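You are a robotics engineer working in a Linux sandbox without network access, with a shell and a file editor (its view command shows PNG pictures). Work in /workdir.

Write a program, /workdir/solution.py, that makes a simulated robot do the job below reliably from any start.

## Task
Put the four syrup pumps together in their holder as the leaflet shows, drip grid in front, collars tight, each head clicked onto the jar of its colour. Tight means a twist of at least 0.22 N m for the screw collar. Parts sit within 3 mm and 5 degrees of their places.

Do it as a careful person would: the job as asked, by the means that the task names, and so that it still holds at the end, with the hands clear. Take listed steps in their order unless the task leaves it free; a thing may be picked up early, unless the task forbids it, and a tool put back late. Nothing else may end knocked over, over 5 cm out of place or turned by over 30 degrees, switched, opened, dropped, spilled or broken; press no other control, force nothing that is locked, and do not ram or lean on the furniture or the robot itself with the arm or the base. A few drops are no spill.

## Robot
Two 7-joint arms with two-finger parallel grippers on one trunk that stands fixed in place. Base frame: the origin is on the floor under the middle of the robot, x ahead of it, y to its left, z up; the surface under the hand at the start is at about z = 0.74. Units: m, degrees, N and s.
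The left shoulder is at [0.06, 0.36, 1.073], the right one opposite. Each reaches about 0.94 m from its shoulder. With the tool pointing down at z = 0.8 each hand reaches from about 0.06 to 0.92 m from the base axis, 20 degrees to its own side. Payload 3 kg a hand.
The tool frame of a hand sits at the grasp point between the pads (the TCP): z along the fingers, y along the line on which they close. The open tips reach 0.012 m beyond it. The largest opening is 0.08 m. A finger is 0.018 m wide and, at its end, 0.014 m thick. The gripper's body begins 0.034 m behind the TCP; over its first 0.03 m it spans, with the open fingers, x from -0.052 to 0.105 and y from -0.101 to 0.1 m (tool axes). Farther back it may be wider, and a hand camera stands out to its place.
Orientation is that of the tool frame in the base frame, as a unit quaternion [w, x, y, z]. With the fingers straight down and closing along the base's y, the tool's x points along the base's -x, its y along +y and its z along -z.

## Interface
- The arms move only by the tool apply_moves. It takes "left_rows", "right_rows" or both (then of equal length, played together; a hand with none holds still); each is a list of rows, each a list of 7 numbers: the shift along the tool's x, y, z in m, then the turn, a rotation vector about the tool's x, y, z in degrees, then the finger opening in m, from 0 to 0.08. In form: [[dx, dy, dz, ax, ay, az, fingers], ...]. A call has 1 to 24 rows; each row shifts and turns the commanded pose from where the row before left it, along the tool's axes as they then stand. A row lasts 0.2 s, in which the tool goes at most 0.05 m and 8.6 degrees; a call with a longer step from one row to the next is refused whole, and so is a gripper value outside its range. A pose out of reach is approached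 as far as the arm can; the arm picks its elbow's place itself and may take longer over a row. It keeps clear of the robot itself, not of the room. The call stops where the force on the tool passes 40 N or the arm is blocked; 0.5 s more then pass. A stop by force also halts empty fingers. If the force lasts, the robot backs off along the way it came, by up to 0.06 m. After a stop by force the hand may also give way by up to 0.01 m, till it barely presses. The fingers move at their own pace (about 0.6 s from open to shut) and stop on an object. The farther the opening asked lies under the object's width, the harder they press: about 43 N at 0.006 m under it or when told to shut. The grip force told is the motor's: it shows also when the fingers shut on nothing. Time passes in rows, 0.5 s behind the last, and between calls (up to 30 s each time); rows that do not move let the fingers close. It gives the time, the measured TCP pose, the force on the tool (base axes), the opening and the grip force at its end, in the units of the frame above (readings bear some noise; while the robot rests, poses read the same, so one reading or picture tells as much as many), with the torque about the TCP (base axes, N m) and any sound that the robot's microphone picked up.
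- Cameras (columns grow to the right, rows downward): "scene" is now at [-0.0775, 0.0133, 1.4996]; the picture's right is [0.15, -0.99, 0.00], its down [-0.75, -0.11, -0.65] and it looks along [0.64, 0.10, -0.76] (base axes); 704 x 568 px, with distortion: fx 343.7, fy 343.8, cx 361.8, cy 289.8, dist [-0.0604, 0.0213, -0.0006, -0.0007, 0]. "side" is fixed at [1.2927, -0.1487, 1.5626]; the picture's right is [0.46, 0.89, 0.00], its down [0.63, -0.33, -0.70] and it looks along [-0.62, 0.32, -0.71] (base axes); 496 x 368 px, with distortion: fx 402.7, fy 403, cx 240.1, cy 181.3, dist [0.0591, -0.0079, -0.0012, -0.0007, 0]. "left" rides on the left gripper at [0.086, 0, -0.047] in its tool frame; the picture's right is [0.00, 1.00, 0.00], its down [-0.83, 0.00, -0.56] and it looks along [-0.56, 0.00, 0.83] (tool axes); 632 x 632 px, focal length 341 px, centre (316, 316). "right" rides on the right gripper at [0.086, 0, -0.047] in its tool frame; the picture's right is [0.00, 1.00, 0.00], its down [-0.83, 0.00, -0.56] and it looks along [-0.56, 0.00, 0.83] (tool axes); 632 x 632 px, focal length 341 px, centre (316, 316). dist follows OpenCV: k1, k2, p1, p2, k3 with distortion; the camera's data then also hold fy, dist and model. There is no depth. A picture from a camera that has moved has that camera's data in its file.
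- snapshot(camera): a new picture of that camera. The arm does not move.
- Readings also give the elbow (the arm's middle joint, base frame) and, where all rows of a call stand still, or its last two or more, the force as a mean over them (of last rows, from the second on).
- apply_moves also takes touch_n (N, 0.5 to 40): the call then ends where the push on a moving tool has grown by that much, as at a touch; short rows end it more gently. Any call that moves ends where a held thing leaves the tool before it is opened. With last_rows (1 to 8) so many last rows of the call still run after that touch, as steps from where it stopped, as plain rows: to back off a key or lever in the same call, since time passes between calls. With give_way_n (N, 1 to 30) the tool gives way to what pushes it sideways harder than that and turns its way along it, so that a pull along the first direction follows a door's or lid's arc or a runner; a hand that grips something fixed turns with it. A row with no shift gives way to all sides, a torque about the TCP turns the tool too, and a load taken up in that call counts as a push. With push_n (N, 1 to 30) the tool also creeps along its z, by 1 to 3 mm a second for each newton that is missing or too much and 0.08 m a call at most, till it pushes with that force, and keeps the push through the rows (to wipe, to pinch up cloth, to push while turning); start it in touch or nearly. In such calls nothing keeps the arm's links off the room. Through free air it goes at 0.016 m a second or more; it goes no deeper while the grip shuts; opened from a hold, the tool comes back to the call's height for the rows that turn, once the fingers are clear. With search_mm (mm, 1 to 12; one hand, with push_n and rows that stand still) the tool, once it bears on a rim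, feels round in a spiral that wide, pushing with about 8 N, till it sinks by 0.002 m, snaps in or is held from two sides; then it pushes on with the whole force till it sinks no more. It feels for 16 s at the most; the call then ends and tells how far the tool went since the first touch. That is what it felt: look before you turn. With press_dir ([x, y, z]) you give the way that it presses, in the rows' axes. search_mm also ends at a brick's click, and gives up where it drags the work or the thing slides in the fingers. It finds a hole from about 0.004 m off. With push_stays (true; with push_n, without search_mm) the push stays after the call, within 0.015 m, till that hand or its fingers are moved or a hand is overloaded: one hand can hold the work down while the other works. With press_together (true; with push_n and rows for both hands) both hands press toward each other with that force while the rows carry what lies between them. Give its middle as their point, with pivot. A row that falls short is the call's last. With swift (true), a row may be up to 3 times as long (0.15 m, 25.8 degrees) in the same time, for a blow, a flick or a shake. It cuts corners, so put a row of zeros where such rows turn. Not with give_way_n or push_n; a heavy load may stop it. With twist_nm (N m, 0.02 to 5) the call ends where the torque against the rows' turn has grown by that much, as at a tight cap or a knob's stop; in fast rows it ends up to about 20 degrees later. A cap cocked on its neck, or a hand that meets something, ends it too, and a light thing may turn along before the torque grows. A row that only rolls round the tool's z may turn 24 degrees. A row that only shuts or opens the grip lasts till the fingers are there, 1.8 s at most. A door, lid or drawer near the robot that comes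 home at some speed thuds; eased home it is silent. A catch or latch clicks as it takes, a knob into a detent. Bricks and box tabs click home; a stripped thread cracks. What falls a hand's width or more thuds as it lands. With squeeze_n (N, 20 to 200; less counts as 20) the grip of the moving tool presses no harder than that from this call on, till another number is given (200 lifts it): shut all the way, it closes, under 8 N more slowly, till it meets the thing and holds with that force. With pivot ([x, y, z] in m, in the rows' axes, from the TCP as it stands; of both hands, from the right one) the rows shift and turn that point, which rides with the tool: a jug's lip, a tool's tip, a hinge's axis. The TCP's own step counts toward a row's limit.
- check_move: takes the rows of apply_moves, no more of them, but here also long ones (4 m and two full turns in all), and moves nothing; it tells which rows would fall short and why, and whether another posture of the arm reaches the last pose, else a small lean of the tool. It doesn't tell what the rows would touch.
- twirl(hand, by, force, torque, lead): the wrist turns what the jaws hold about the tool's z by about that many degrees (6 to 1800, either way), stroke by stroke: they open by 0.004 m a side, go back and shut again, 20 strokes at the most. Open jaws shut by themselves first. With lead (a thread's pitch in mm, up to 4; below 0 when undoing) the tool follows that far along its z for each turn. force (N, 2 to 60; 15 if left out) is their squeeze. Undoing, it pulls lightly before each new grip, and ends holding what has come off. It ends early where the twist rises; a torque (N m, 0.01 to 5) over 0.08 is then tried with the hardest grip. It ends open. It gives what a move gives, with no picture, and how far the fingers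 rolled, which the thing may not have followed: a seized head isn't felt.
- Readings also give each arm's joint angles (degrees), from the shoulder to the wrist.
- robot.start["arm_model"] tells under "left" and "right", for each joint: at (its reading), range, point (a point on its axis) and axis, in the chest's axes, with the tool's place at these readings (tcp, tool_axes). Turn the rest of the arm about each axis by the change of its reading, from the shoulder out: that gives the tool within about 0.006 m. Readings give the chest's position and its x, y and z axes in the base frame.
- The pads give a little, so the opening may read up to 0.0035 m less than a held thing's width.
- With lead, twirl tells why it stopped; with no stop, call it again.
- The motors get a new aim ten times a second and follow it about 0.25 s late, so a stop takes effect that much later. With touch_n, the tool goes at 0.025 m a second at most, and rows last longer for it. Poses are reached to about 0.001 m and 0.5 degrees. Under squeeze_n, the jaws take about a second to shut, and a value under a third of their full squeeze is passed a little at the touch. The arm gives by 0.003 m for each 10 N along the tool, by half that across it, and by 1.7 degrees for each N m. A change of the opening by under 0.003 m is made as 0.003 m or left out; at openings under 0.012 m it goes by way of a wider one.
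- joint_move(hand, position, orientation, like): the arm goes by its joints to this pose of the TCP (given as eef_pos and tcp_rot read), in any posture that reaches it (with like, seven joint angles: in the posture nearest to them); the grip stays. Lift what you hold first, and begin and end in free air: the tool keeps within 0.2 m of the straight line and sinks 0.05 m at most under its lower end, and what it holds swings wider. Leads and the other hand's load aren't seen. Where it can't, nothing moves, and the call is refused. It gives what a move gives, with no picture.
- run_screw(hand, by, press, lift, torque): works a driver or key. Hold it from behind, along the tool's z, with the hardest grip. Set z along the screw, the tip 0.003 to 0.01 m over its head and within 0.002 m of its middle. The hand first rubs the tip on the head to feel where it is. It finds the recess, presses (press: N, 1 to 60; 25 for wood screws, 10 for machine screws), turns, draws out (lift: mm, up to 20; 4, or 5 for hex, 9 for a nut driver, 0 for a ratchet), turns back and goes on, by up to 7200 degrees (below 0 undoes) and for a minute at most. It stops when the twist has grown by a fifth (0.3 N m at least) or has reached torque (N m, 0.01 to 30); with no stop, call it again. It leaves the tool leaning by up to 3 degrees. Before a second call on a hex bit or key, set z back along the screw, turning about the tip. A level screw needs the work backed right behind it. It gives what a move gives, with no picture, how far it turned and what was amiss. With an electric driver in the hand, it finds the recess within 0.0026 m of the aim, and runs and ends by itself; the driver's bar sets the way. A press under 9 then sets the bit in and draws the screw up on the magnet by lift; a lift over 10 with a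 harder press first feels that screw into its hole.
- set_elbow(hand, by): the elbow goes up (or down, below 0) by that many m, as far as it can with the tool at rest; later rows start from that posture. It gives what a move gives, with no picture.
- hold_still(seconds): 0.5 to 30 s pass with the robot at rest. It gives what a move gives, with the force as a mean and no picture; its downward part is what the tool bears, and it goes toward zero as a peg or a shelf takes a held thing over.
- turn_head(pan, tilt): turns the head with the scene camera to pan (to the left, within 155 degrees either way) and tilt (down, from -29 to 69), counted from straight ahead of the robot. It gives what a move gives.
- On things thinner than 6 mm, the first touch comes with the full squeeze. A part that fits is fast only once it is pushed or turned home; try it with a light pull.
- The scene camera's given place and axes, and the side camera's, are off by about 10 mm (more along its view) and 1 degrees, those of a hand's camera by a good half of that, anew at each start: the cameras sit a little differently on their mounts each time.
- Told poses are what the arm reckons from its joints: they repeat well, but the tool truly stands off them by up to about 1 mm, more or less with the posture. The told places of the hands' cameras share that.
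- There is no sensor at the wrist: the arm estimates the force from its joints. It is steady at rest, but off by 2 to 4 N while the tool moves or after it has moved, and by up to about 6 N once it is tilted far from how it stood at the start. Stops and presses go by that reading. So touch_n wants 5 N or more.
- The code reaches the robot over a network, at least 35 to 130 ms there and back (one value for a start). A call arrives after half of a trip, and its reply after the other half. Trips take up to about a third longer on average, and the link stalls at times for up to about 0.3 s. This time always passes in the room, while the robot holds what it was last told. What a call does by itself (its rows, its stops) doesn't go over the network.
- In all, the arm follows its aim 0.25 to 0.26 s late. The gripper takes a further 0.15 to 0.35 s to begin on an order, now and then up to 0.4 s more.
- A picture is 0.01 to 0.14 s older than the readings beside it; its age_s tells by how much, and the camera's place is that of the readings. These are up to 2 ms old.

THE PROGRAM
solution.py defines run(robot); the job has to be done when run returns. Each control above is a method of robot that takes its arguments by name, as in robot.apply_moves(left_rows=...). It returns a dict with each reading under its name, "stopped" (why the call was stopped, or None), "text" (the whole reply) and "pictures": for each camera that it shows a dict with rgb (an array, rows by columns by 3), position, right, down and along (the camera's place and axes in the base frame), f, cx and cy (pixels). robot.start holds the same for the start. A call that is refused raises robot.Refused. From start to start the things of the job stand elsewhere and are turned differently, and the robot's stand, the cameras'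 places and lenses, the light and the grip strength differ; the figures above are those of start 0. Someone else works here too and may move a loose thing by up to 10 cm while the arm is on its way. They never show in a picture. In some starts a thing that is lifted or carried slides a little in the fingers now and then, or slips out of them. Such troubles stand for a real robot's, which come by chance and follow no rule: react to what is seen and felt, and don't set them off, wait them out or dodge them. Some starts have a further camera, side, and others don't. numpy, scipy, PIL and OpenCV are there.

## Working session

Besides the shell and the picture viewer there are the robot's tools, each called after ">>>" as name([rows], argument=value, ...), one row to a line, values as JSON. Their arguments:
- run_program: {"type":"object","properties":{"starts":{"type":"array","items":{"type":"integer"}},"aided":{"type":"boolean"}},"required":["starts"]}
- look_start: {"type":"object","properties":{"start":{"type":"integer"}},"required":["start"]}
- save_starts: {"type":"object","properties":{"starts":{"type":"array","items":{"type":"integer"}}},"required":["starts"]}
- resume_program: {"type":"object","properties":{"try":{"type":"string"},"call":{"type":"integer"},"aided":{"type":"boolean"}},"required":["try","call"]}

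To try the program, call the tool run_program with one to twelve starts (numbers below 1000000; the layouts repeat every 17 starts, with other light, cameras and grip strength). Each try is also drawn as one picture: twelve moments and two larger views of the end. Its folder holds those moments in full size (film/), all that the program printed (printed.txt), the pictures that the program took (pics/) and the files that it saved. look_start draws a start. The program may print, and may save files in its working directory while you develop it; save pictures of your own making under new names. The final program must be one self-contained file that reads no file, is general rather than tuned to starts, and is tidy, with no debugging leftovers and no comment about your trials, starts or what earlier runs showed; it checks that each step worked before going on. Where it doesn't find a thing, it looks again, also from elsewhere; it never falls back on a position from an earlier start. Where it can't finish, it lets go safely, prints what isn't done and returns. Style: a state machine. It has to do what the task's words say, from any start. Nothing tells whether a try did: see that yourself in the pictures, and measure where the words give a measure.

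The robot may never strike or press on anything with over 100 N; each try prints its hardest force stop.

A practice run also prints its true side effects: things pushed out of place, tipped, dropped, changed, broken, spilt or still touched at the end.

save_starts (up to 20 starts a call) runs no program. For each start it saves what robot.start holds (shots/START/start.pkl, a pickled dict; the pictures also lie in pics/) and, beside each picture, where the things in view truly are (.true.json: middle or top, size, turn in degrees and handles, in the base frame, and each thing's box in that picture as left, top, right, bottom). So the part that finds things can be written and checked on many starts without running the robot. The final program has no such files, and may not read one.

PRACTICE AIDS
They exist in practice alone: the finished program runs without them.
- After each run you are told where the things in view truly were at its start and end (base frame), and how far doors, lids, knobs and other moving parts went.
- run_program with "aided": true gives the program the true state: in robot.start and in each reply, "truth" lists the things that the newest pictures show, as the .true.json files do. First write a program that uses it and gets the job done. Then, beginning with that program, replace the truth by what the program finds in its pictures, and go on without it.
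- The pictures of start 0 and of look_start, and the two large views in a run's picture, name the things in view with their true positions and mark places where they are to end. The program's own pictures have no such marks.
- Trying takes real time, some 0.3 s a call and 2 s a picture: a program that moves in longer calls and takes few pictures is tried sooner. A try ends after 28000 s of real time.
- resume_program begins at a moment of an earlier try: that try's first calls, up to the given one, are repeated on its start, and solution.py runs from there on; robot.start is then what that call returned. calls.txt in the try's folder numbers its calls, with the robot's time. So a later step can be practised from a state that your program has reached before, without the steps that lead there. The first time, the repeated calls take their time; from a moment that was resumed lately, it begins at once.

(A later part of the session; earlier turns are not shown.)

```bash
cd /workdir; cat src/g_job.py
```

```text
# ---------------------------------------------------------------- the job

STEPS = ("grid", "jar", "body", "collar", "head")  # the leaflet's order
BASES = {"body": "jar", "collar": "body", "head": "collar"}  # what a part is lined up with
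NAMES = (*FIXTURES, *(f"{colour} jar" for colour in FLAVOURS), "grid", *(f"{colour} head" for colour in FLAVOURS),
         *["collar"] * 4, *["body"] * 4)  # in the order in which they are looked for
AREA = (0.2, -0.8), (1.08, 0.8)
FINE_SPANS = (0.003, 0.002, 0.001)
THREAD = 0.006  # how far a collar screws down
TORQUE, LEAST_TORQUE = 0.35, 0.28  # N m; a little of it is lost as the fingers open
MOST_SURVEYS, MOST_MOVES = 12, 70


def seat_play(thing):
    """How far from its seat a part may be and yet be brought home without lifting it."""
    return 0.025 if thing.kind == "grid" else 0.0055


class State(enum.Enum):
    SURVEY, CHOOSE, PICK, CARRY, AIM, FIT, RELEASE, SLIDE, SETTLE, TIGHTEN, CLICK, RECOVER, FINISH, END = range(14)


class Job:
    """The state machine.  Each state has the method of its name, which gives the next state or
    raises Trouble."""

    def __init__(self, robot):
        self.rig = Rig(robot)
        chest = make_pose(robot.start["chest position"], np.transpose(robot.start["chest axes"]))
        self.arms = {hand: Arm(robot.start["arm_model"][hand], chest) for hand in HANDS}
        self.things = [Thing(name) for name in NAMES]
        self.holder, self.table = self.things[0], None
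        self.seats = {}  # the seat of each part that is in it
        self.fast = set()  # the parts that have settled, are tight or are pressed home
        self.clicked = set()  # the heads that were heard to click as they were put on
        self.move = self.placing = None  # what a hand works on, and where it is to set that down
        self.loaded = self.calibrated = self.inspected = False
        self.least = TIGHT  # the narrowest gap to plan with
        self.failed, self.surveys, self.moves, self.slides, self.misses = [], 0, 0, 0, 0

    def run(self):
        state = State.SURVEY
        while state is not State.END:
            try:
                state = getattr(self, state.name.lower())()
            except Trouble as trouble:
                print(f"{state.name.lower()}: {trouble}")
                state = {State.RECOVER: State.SURVEY, State.FINISH: State.END}.get(state, State.RECOVER)
        undone = self.undone()
        print("Not done: " + ", ".join(undone) if undone else "The four pumps stand finished in their holder.")

    # ------------------------------------------------------------ what is known

    def known(self, but=None):
        return [thing for thing in self.things if thing.pose is not None and thing is not but]

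    def loose(self, kind):
        return [thing for thing in self.things if thing.kind == kind and thing not in self.seats]

    def seated(self, kind, seat):
        return next((thing for thing, own in self.seats.items() if thing.kind == kind and own == seat), None)

    def unfastened(self):
        return [thing for thing in self.seats if thing.kind in ("grid", "collar", "head") and thing not in self.fast]

    def undone(self):
        return ([f"{thing.name} not fitted" for kind in STEPS for thing in self.loose(kind)]
                + [f"{thing.name} not fast" for thing in self.unfastened()])

    def seat_pose(self, kind, seat):
        pose = self.holder.pose @ (shift(TRAY_MIDDLE, 0, FLOOR) if kind == "grid" else shift(0, POCKETS[seat], SEAT_Z[kind]))
        base = self.seated(BASES.get(kind), seat)
        return shift(*(base.pose - pose)[:2, 3]) @ pose if base else pose

    def free_seats(self, thing):
        seats = {"grid": ["tray"], "body": FLAVOURS, "collar": FLAVOURS}.get(thing.kind, thing.name.split()[:1])
        return [(seat, self.seat_pose(thing.kind, seat)) for seat in seats if not self.seated(thing.kind, seat)]

    def planner(self, thing=None):
        """A planner that, while a move is under way, does not give it up for a narrower gap."""
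        return Planner(self.arms, self.known(), self.table, thing, self.failed, self.least - TIGHT * bool(self.move))

    def in_the_way(self, thing, kind):
        """Whether a part lies on the holder or on a part of this step, or is a pump body that has
        to be laid out anew and may be harder to get at behind the jars."""
        lowered = Thing(thing.name, shift(z=-0.004) @ thing.pose)
        under = [other for other in self.known(thing) if other is self.holder or other in self.loose(kind)]
        return (any(overlap(lowered, other) > 0 for other in under)
                or thing.kind == "body" and not self.planner(thing).holds(thing.pose, True))

    # ------------------------------------------------------------ looking

    def locate(self, views):
        """Checks the last part of each seat and every loose thing, and searches for those that have gone."""
        for thing in {seat: thing for thing, seat in self.seats.items()}.values():
            if not self.sits(thing, views):
                print(f"The {thing.name} is not in its seat.")
                del self.seats[thing]
                self.fast.discard(thing)
        for thing in self.known(self.holder):
            if thing not in self.seats:
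                fit = fit_loose(thing, thing.pose, views, self.known(thing))
                thing.pose = fit.pose
                if not (sure(thing, fit) and supported(thing, self.known(thing))):
                    thing.pose = None
        volume = None
        for name in dict.fromkeys(NAMES):
            lost = [thing for thing in self.things if thing.name == name and thing.pose is None]
            if lost:
                if volume is None or name == "body":
                    volume = Volume(views, *AREA, self.known())
                    self.table = volume.table_outline() if self.table is None else self.table
                    volume.keep_within(self.table)
                for thing, fit in zip(lost, find(volume, name, len(lost), views, self.known())):
                    thing.pose = fit.pose
                    volume.take(thing)
                    for seat, pose in self.free_seats(thing) if thing.kind in STEPS and self.holder.pose is not None else ():
                        if distance(pose, fit.pose) < seat_play(thing) and lean(fit.pose) < (12 if seat == "tray" else 6):
                            self.seats[thing] = seat

    def sits(self, thing, views):
        """Whether the views agree that a part is at its seat.  Notes where exactly it is, and
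        that it is not fast if it stands too high."""
        free = (0.002, 0.002, 0, 0, 0, 1) if thing.kind == "grid" and thing in self.fast else (0.003, 0.003, 0.003, 3, 3, 3)
        fit = fit_outline(thing, thing.pose, views, self.known(thing), free, (0.008, 0.005, *FINE_SPANS))
        off = inverse(self.seat_pose(thing.kind, self.seats[thing])) @ fit.pose
        if fit.count < 25:
            return True
        if fit.quality < 0.3 or np.linalg.norm(off[:2, 3]) > seat_play(thing):
            return False
        thing.pose = shift(*(fit.pose - thing.pose)[:2, 3]) @ thing.pose
        if thing.kind in ("jar", "body"):
            return off[2, 3] < 0.005 and lean(off) < 7
        if off[2, 3] + THREAD * (thing.kind == "collar") > 0.0025:
            self.fast.discard(thing)
        return True

    def sight(self, thing, view):
        """Whether a view close by shows a loose thing about in its place.  Notes where exactly."""
        for spans, share, least in ((SPANS, 1 / 3, 0.35), ((0.016, 0.012, *SPANS), 1, 0.65)):
            fit = fit_loose(thing, thing.pose, [view], self.known(thing), spans, share)
            if fit.quality > least:
                thing.pose = fit.pose
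                return True
        return False

    def watch(self, view, but):
        """Makes sure that the loose things near a hand are still in their places."""
        for thing in self.known(but):
            if thing not in self.seats and thing.kind not in FIXTURES and distance_over_table(thing.pose, view.tool) < 0.2:
                fit = fit_outline(thing, thing.pose, [view], self.known(thing), np.zeros(6), (0.003,))
                if fit.count > 30 and fit.quality < 0.2 and bare_share(view, thing, self.known(thing)) > 0.5:
                    raise Trouble(f"a {thing.name} nearby has moved")

    def check_grip(self):
        if not -0.004 < self.rig.opening(self.move.hand) - self.move.grasp.width < 0.004:
            raise Trouble(f"the fingers do not hold the {self.move.thing.name}")

    def check_load(self):
        """Takes up how the part now sits between the fingers, and gives the view that shows it."""
        move, thing = self.move, self.move.thing
        self.check_grip()
        view, = self.rig.look(move.hand)
        spin_of = 3 if thing.kind == "head" else 0.5
        near, far = [fit_outline(thing, view.tool @ inverse(move.grasp.pose), [view], self.known(thing),
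                                 (slide, 0.0003, slide, spin_of, swing, spin_of), spans, view.tool)
                     for slide, swing, spans in ((0.001, 2, FINE_SPANS), (0.004, 6, (0.012, 0.008, 0.005, *FINE_SPANS)))]
        fit = far if far.quality > near.quality + 0.08 else near
        if fit.quality < 0.3:
            raise Trouble(f"the {thing.name} is not seen between the fingers")
        if thing.kind != "grid":  # seen end on, it shows its tilt too poorly
            move.grasp = self.placing.grasp = replace(move.grasp, pose=inverse(fit.pose) @ view.tool)
        thing.pose = view.tool @ inverse(move.grasp.pose)
        return view

    def clings(self, view):
        """Whether the part that was let go has come along with one of the fingers."""
        thing, grasp = self.move.thing, self.move.grasp
        poses = [view.tool @ shift(y=side * (view.opening - grasp.width) / 2) @ inverse(grasp.pose) for side in (-1, 1)]
        fits = [fit_outline(thing, pose, [view], self.known(thing), (0.002, 0.002, 0.002, 2, 2, 2)) for pose in poses]
        return any(fit.quality > 0.5 and fit.count > 20 for fit in fits)

    # ------------------------------------------------------------ moving

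    def travel(self, hand, end, opening):
        """Brings an empty hand to a pose: at once, or straightened up in between, or by way of its parking place."""
        planner, start = self.planner(), self.rig.pose(hand)
        straight = [self.arms[hand].within_reach(erect(pose), OVERHEAD_Z - 0.1) for pose in (start, end)]
        for stops in ([], straight, [straight[0], mirrored(hand, *PARK)]):
            ways = [planner.way(hand, a, b, opening) for a, b in itertools.pairwise([start, *stops, end])]
            if all(ways):
                self.rig.fingers[hand] = opening
                for legs in ways:
                    self.follow(hand, legs, EMPTY)
                return
        raise Trouble(f"the {hand} hand has no free way")

    def follow(self, hand, legs, pace):
        for leg in legs:
            if not alike(leg[0], leg[-1], 0.001, 0.5):
                self.rig.follow(hand, leg[1:], pace)
                planned, actual = self.arms[hand].forward(np.array([self.posture(hand), self.rig.joints(hand)]))[2][:, 3, 2]
                if planned - actual > 0.012 and leg is not legs[0]:
                    self.rig.raise_elbow(hand, planned - actual)

    def park(self, hand):
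        place = mirrored(hand, *PARK)
        if distance(self.rig.pose(hand), place) > 0.01:
            self.travel(hand, place, self.rig.fingers[hand])
            if self.drift(hand) > 20:
                self.rig.take_posture(hand, self.posture(hand))

    def posture(self, hand):
        return self.arms[hand].solve(self.rig.pose(hand)[None])[0][0]

    def drift(self, hand):
        """How far an arm's shoulder has wandered from the posture that the planner reckons with."""
        return math.degrees(abs(self.posture(hand) - self.rig.joints(hand))[:3].max())

    def go_over(self):
        """Brings the hand over the thing of its move, with the other hand out of the way."""
        self.inspected = False
        self.park(next(hand for hand in HANDS if hand != self.move.hand))
        if self.drift(self.move.hand) > 50:
            self.park(self.move.hand)
        self.travel(self.move.hand, self.move.poses[-1], self.move.opening)

    def close_in(self):
        """Comes down to just above a loose thing, looking on the way.  Tells whether the move
        still suits it."""
        move, thing = self.move, self.move.thing
        planned = thing.pose
        self.go_over()
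        for last in (False, True):
            before, (view,) = thing.pose, self.rig.look(move.hand)
            if not self.sight(thing, view) and (not last or bare_share(view, thing, self.known(thing)) > 0.4):
                raise Trouble(f"the {thing.name} is no longer where it was")
            self.watch(view, thing)
            if np.linalg.norm(apply(thing.pose - planned, thing.shape.corners), axis=1).max() > 0.004:
                return False
            move.poses = [thing.pose @ inverse(before) @ pose for pose in move.poses]
            if not last:
                self.descend(move.poses[-2])
        return True

    def take_hold(self):
        """Shuts the fingers, at first only a little too far, in case one of them meets something fixed."""
        self.rig.grip(self.move.hand, max(0, self.move.grasp.width - 0.008))
        self.check_grip()
        self.loaded, self.rig.fingers[self.move.hand] = True, 0

    def descend(self, pose):
        """Lowers the open hand by feel."""
        hand = self.move.hand
        self.rig.sync(hand)
        if self.rig.push(hand, [pose], 0.004, touch_n=8) and distance(self.rig.pose(hand), pose) > 0.003:
            raise Trouble("the fingers met something")

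    def lower(self, depth, touch, step=0.002):
        """Lowers the held part to so far under its target, or till it touches.  Gives how far it
        then is above the target."""
        hand, tool = self.move.hand, self.placing.home
        self.rig.sync(hand)
        level = shift(z=max(-depth, self.rig.pose(hand)[2, 3] - tool[2, 3] - step)) @ tool
        self.rig.push(hand, [level, shift(z=-depth) @ tool], step, touch_n=touch)
        return self.rig.pose(hand)[2, 3] - tool[2, 3]

    def withdraw(self):
        """Lifts the open hand off a thing, to where it can look at it."""
        hand = self.move.hand
        self.rig.sync(hand)
        tool = self.rig.pose(hand)
        under_spout = self.move.thing.kind == "head" and self.move.grasp and not self.move.grasp.fitting
        clear = tool @ shift(z=-0.035) if under_spout else raised(tool, 0.03)
        self.rig.follow(hand, [clear, self.arms[hand].within_reach(clear, hover(tool)[2, 3])], SLOW)

    def touch_top(self, depth):
        """Sets the fingertips on the thing.  Gives how much higher than expected that happens."""
        hand, tool = self.move.hand, self.move.poses[0]
        self.descend(shift(z=0.016) @ tool)
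        self.rig.push(hand, [shift(z=-depth) @ tool], 0.001, touch_n=6)
        return self.rig.pose(hand)[2, 3] - tool[2, 3]

    def drag(self, shifts):
        """Presses the fingertips on the thing under them and moves them through level shifts."""
        hand = self.move.hand
        pressed = shift(z=-0.003) @ self.rig.pose(hand)
        self.rig.push(hand, [pressed, *(shift(*by) @ pressed for by in shifts)], 0.0015)

    # ------------------------------------------------------------ the states

    def survey(self):
        self.surveys += 1
        if self.surveys > MOST_SURVEYS:
            return State.FINISH
        if self.holder.pose is not None:
            for hand in HANDS:
                self.park(hand)
        views = []
        for offset in (0, 0.05, 0.1):
            views += self.rig.survey(offset)
            self.calibrated = self.calibrated or calibrate(views, self.rig.mounts) < 1.5
            self.locate(views)
            if self.calibrated and all(thing.pose is not None for thing in self.things if thing.kind != "stand"):
                break
        self.inspected = True
        return State.FINISH if self.holder.pose is None else State.CHOOSE

    def choose(self):
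        self.move = self.placing = None
        self.moves, self.misses = self.moves + 1, 0
        if self.moves > MOST_MOVES:
            return State.FINISH
        for thing in self.unfastened():
            return self.choose_fastening(thing)
        kind = next((kind for kind in STEPS if self.loose(kind)), None)
        if kind is None:
            return State.FINISH if self.inspected else State.SURVEY
        waiting = [thing for step in STEPS[STEPS.index(kind):] for thing in self.loose(step) if thing.pose is not None]
        parts = [thing for thing in waiting if thing.kind == kind]
        blocking = [thing for thing in waiting if self.in_the_way(thing, kind)]
        transfer = self.direct(thing for thing in blocking if thing in parts) or self.relay(blocking)
        if not transfer:
            transfer = self.direct(parts)
            cost = transfer[1].cost if transfer else math.inf
            if kind == "grid" and parts and self.slides < 3 and cost > 5:
                for move in self.planner(parts[0]).slides(self.free_seats(parts[0])):
                    if move.cost < cost - 1:
                        self.move = move
                        return State.SLIDE
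        transfer = transfer or self.relay(parts)
        if not transfer and parts and self.least > -TIGHT:
            self.least -= TIGHT
            return State.CHOOSE
        if not transfer:
            print(f"No {kind} can be taken.")
            return State.FINISH if self.inspected else State.SURVEY
        self.move, self.placing = transfer
        return State.PICK

    def direct(self, things):
        """The easiest transfer that brings one of the things to its seat."""
        found = [next(self.planner(thing).direct(thing.pose, self.free_seats(thing)), None) for thing in things]
        return min(filter(None, found), key=lambda pair: pair[1].cost, default=None)

    def relay(self, things):
        """A transfer that lays one of the things in a free place."""
        for thing in things:
            planner, seats = self.planner(thing), self.free_seats(thing)
            found = list(itertools.islice(planner.relays(planner.holds(thing.pose, False), seats), 1))
            if thing.kind == "body" and not (found and found[0][0].cost < 3):
                found += itertools.islice(planner.relays(planner.pinches(), seats), 1)
            if found:
                return min(found, key=lambda pair: pair[0].cost)
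        return None

    def choose_fastening(self, thing):
        planner, pose = self.planner(thing), self.seat_pose(thing.kind, self.seats[thing])
        state = {"grid": State.SETTLE, "collar": State.TIGHTEN, "head": State.CLICK}[thing.kind]
        for self.move in planner.twists(pose) if state is State.TIGHTEN else planner.presses(pose):
            return state
        raise Trouble(f"no hand gets at the {thing.name}")

    def pick(self):
        move = self.move
        if not self.close_in():
            return State.CHOOSE
        self.descend(move.poses[0])
        self.take_hold()
        self.rig.follow(move.hand, [move.poses[1]], SLOW)
        self.check_load()
        return State.CARRY

    def carry(self):
        if not self.carry_to([(self.placing.seat, self.placing.target)]):
            raise Trouble(f"the {self.move.thing.name} cannot be brought there as it is held")
        return State.AIM

    def carry_to(self, targets):
        move, planner = self.move, self.planner(self.move.thing)
        for placing in planner.placings([move], targets):
            legs = planner.way(move.hand, self.rig.pose(move.hand), placing.aim, placing.opening, move.grasp)
            if legs:
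                self.placing = placing
                self.follow(move.hand, legs, LOADED)
                return True
        return False

    def aim(self):
        placing, thing = self.placing, self.move.thing
        base = self.seated(BASES.get(thing.kind), placing.seat)
        for _ in range(3):
            self.rig.follow(placing.hand, [placing.aim], SLOW)
            view = self.check_load()
            self.watch(view, thing)
            if base:
                fit = fit_outline(base, base.pose, [view], self.known(base), (0.0015, 0.0015, 0, 0, 0, 0), FINE_SPANS)
                if fit.quality > 0.45 and fit.count > 25:
                    placing.target = shift(*(fit.pose - placing.target)[:2, 3]) @ placing.target
            if angle(placing.aim, view.tool) > 12:
                return State.CARRY
            if alike(placing.aim, view.tool, 0.002, 2):
                break
        return State.FIT

    def fit(self):
        """Each miss is followed by a new look and a try a little to one side."""
        placing, kind = self.placing, self.move.thing.kind
        aside = 0.0012 * (self.misses > 1) * turn(Z, 137 * self.misses)[:3, 0]
        placing.target = shift(*aside) @ placing.target
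        if placing.seat is None:
            fitted = self.lower(0.001 - placing.drop, 6) < placing.drop + 0.004
        elif kind == "grid":
            fitted = self.fit_grid()
        elif kind == "jar":
            fitted = self.fit_jar()
        elif kind == "head":
            fitted = self.lower(-0.02, 6) < 0.022 and self.lower(0, 6, 0.0015) < 0.0115 and self.press_head()
        else:
            fitted = self.lower(-0.014, 6, 0.003) < 0.016 and self.lower(0.004, 7, 0.0015) < 0.0025
        if fitted:
            return State.RELEASE
        placing.target = shift(*-aside) @ placing.target
        self.rig.follow(placing.hand, [shift(z=placing.aim[2, 3] - self.rig.pose(placing.hand)[2, 3]) @ self.rig.pose(placing.hand)], SLOW)
        self.misses += 1
        if self.misses > (7 if placing.seat else 0):
            raise Trouble(f"the {self.move.thing.name} does not go home")
        return State.AIM

    def fit_grid(self):
        hand = self.move.hand
        poses = [pose @ self.move.grasp.pose for pose in past_block(self.placing.target, self.holder.pose[:3, 0])]
        self.rig.follow(hand, poses[:1], SLOW)
        if self.rig.push(hand, poses[1:2], 0.003, touch_n=8):
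            return False
        self.rig.push(hand, poses[2:], 0.002, touch_n=8)
        return True

    def fit_jar(self):
        hand = self.move.hand
        poses = [pose @ self.move.grasp.pose for pose in corner_first(self.placing.target, self.move.grasp)]
        self.rig.follow(hand, poses[:1], SLOW)
        return (not self.rig.push(hand, poses[1:2], 0.003, touch_n=8) and not self.rig.push(hand, poses[2:], 0.002, touch_n=30)
                and self.lower(0.003, 10, 0.003) < 0.003)

    def press_head(self):
        """Presses harder and harder, till the head clicks or slides in the fingers."""
        hand, home = self.move.hand, self.placing.home[2, 3]
        for force in (20, 30):
            if self.rig.press(hand, force):
                self.clicked.add(self.move.thing)
            if self.move.thing in self.clicked or self.rig.pose(hand)[2, 3] < home - 0.001:
                break
        return True

    def release(self):
        placing, thing, hand = self.placing, self.move.thing, self.move.hand
        widest = self.planner(thing).widest(self.rig.pose(hand), placing.opening)
        self.rig.grip(hand, widest if placing.seat else placing.opening)
        self.loaded, self.least, thing.pose = False, TIGHT, placing.target
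        if placing.seat:
            self.seats[thing] = placing.seat
        self.withdraw()
        view, = self.rig.look(hand)
        if self.sits(thing, [view]) if placing.seat else self.sight(thing, view):
            return State.CHOOSE
        if self.misses > 3 or not self.clings(view):
            raise Trouble(f"the {thing.name} is not where it was put")
        self.misses += 1
        self.seats.pop(thing, None)
        self.take_hold()
        return State.AIM

    def slide(self):
        """Drags the grid over the table, to where the fingers get round it."""
        move, thing = self.move, self.move.thing
        if not self.close_in():
            return State.CHOOSE
        self.slides += 1
        if abs(self.touch_top(0.004)) > 0.003:
            raise Trouble("the grid's top is not felt")
        way = (move.poses[1] - move.poses[0])[:3, 3]
        self.drag([way])
        self.withdraw()
        view, = self.rig.look(move.hand)
        thing.pose = max((fit_loose(thing, shift(*share * way) @ thing.pose, [view], self.known(thing))
                          for share in np.linspace(0, 1, 6)), key=quality_of).pose
        return State.CHOOSE

    def settle(self):
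        """Feels whether the grid is down in its tray, and rubs it in where it rests on a rim."""
        grid, hand, (front, along) = self.move.thing, self.move.hand, self.holder.pose[:3, :2].T
        seat = self.seat_pose("grid", "tray")
        home = (seat - grid.pose)[:3, 3] * (1, 1, 0)
        self.go_over()
        for wide, long in ((0.003, 0.004), (0.004, 0.008), (0.005, 0.016), (0.004, 0.006), (0, 0)):
            if self.touch_top(0.003) < 0.002:
                self.fast.add(grid)
                grid.pose = seat
                self.withdraw()
                return State.CHOOSE
            if wide:
                self.drag([home + step * long * along + side * wide * front for step in (0, 1, -1, 0) for side in (0, 1, -1, 0)])
                self.rig.follow(hand, [shift(z=0.008) @ self.rig.pose(hand)], SLOW)
                self.rig.follow(hand, [shift(z=0.018) @ self.move.poses[0]], SLOW)
                home = np.zeros(3)
        raise Trouble("the grid does not go down into its tray")

    def tighten(self):
        move, collar = self.move, self.move.thing
        lowest, rolled, tight = move.poses[0][2, 3] - 0.0045, 0, False
        self.go_over()
        self.descend(move.poses[0])
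        while not tight and rolled < 2000:
            room = self.rig.pose(move.hand)[2, 3] - lowest
            more, tight = self.rig.twirl(move.hand, 360, float(np.clip(1000 * room, 0.01, 3)), TORQUE if rolled < 1400 else LEAST_TORQUE)
            rolled += max(more, 60)
        self.withdraw()
        if tight:
            self.fast.add(collar)
            collar.pose = shift(z=-THREAD) @ self.seat_pose("collar", self.seats[collar])
        if not self.sits(collar, self.rig.look(move.hand)) or collar not in self.fast:
            raise Trouble("the collar is not down and tight")
        return State.CHOOSE

    def click(self):
        """Presses on a head with the shut fingers: lightly to set it straight, or hard if it has yet to click."""
        move, head = self.move, self.move.thing
        self.go_over()
        self.touch_top(0.002)
        self.rig.press(move.hand, 15 if head in self.clicked else 30)
        self.clicked.discard(head)
        self.withdraw()
        self.fast.add(head)
        if not self.sits(head, self.rig.look(move.hand)) or head not in self.fast:
            raise Trouble(f"the {head.name} does not click")
        return State.CHOOSE

    def recover(self):
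        """Sets down what the hand still holds, frees the hand and looks at everything anew."""
        move, loaded, self.loaded = self.move, self.loaded, False
        if move:
            self.failed.append(move)
            if loaded and self.rig.opening(move.hand) > 0.001:
                self.set_down()
            if loaded:
                move.thing.pose = None
            self.rig.grip(move.hand, max(move.opening, self.rig.opening(move.hand) + 0.008))
            if self.rig.pose(move.hand)[2, 3] < move.poses[-1][2, 3] + 0.1:
                self.withdraw()
            self.move = None
        return State.SURVEY

    def set_down(self):
        """Lowers the held part onto a free place or, failing that, onto where it was taken."""
        move, hand = self.move, self.move.hand
        self.rig.follow(hand, [shift(z=0.03) @ self.rig.pose(hand)], SLOW)
        sag = 0.025 * (abs(self.rig.opening(hand) - move.grasp.width) > 0.004)  # it has slid on to a thinner place
        move.grasp = replace(move.grasp, pose=move.grasp.pose @ shift(*sag * self.rig.pose(hand)[2, :3]))
        patches = (itertools.islice(self.planner(move.thing).patches(move.thing.middle, stance), 8)
                   for stance in stances(move.thing.kind))
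        if any(map(self.carry_to, itertools.chain.from_iterable(patches))):
            self.lower(0.002 + sag - self.placing.drop, 6)
        else:
            self.rig.follow(hand, [shift(z=OVERHEAD_Z - 0.1 - self.rig.pose(hand)[2, 3]) @ self.rig.pose(hand)], LOADED)
            self.rig.follow(hand, [shift(z=OVERHEAD_Z - 0.1 - move.poses[0][2, 3]) @ move.poses[0]], LOADED)
            self.rig.push(hand, [move.poses[0]], 0.004, touch_n=6)

    def finish(self):
        if self.holder.pose is not None:
            for hand in HANDS:
                self.park(hand)
        return State.END


def run(robot):
    Job(robot).run()
```

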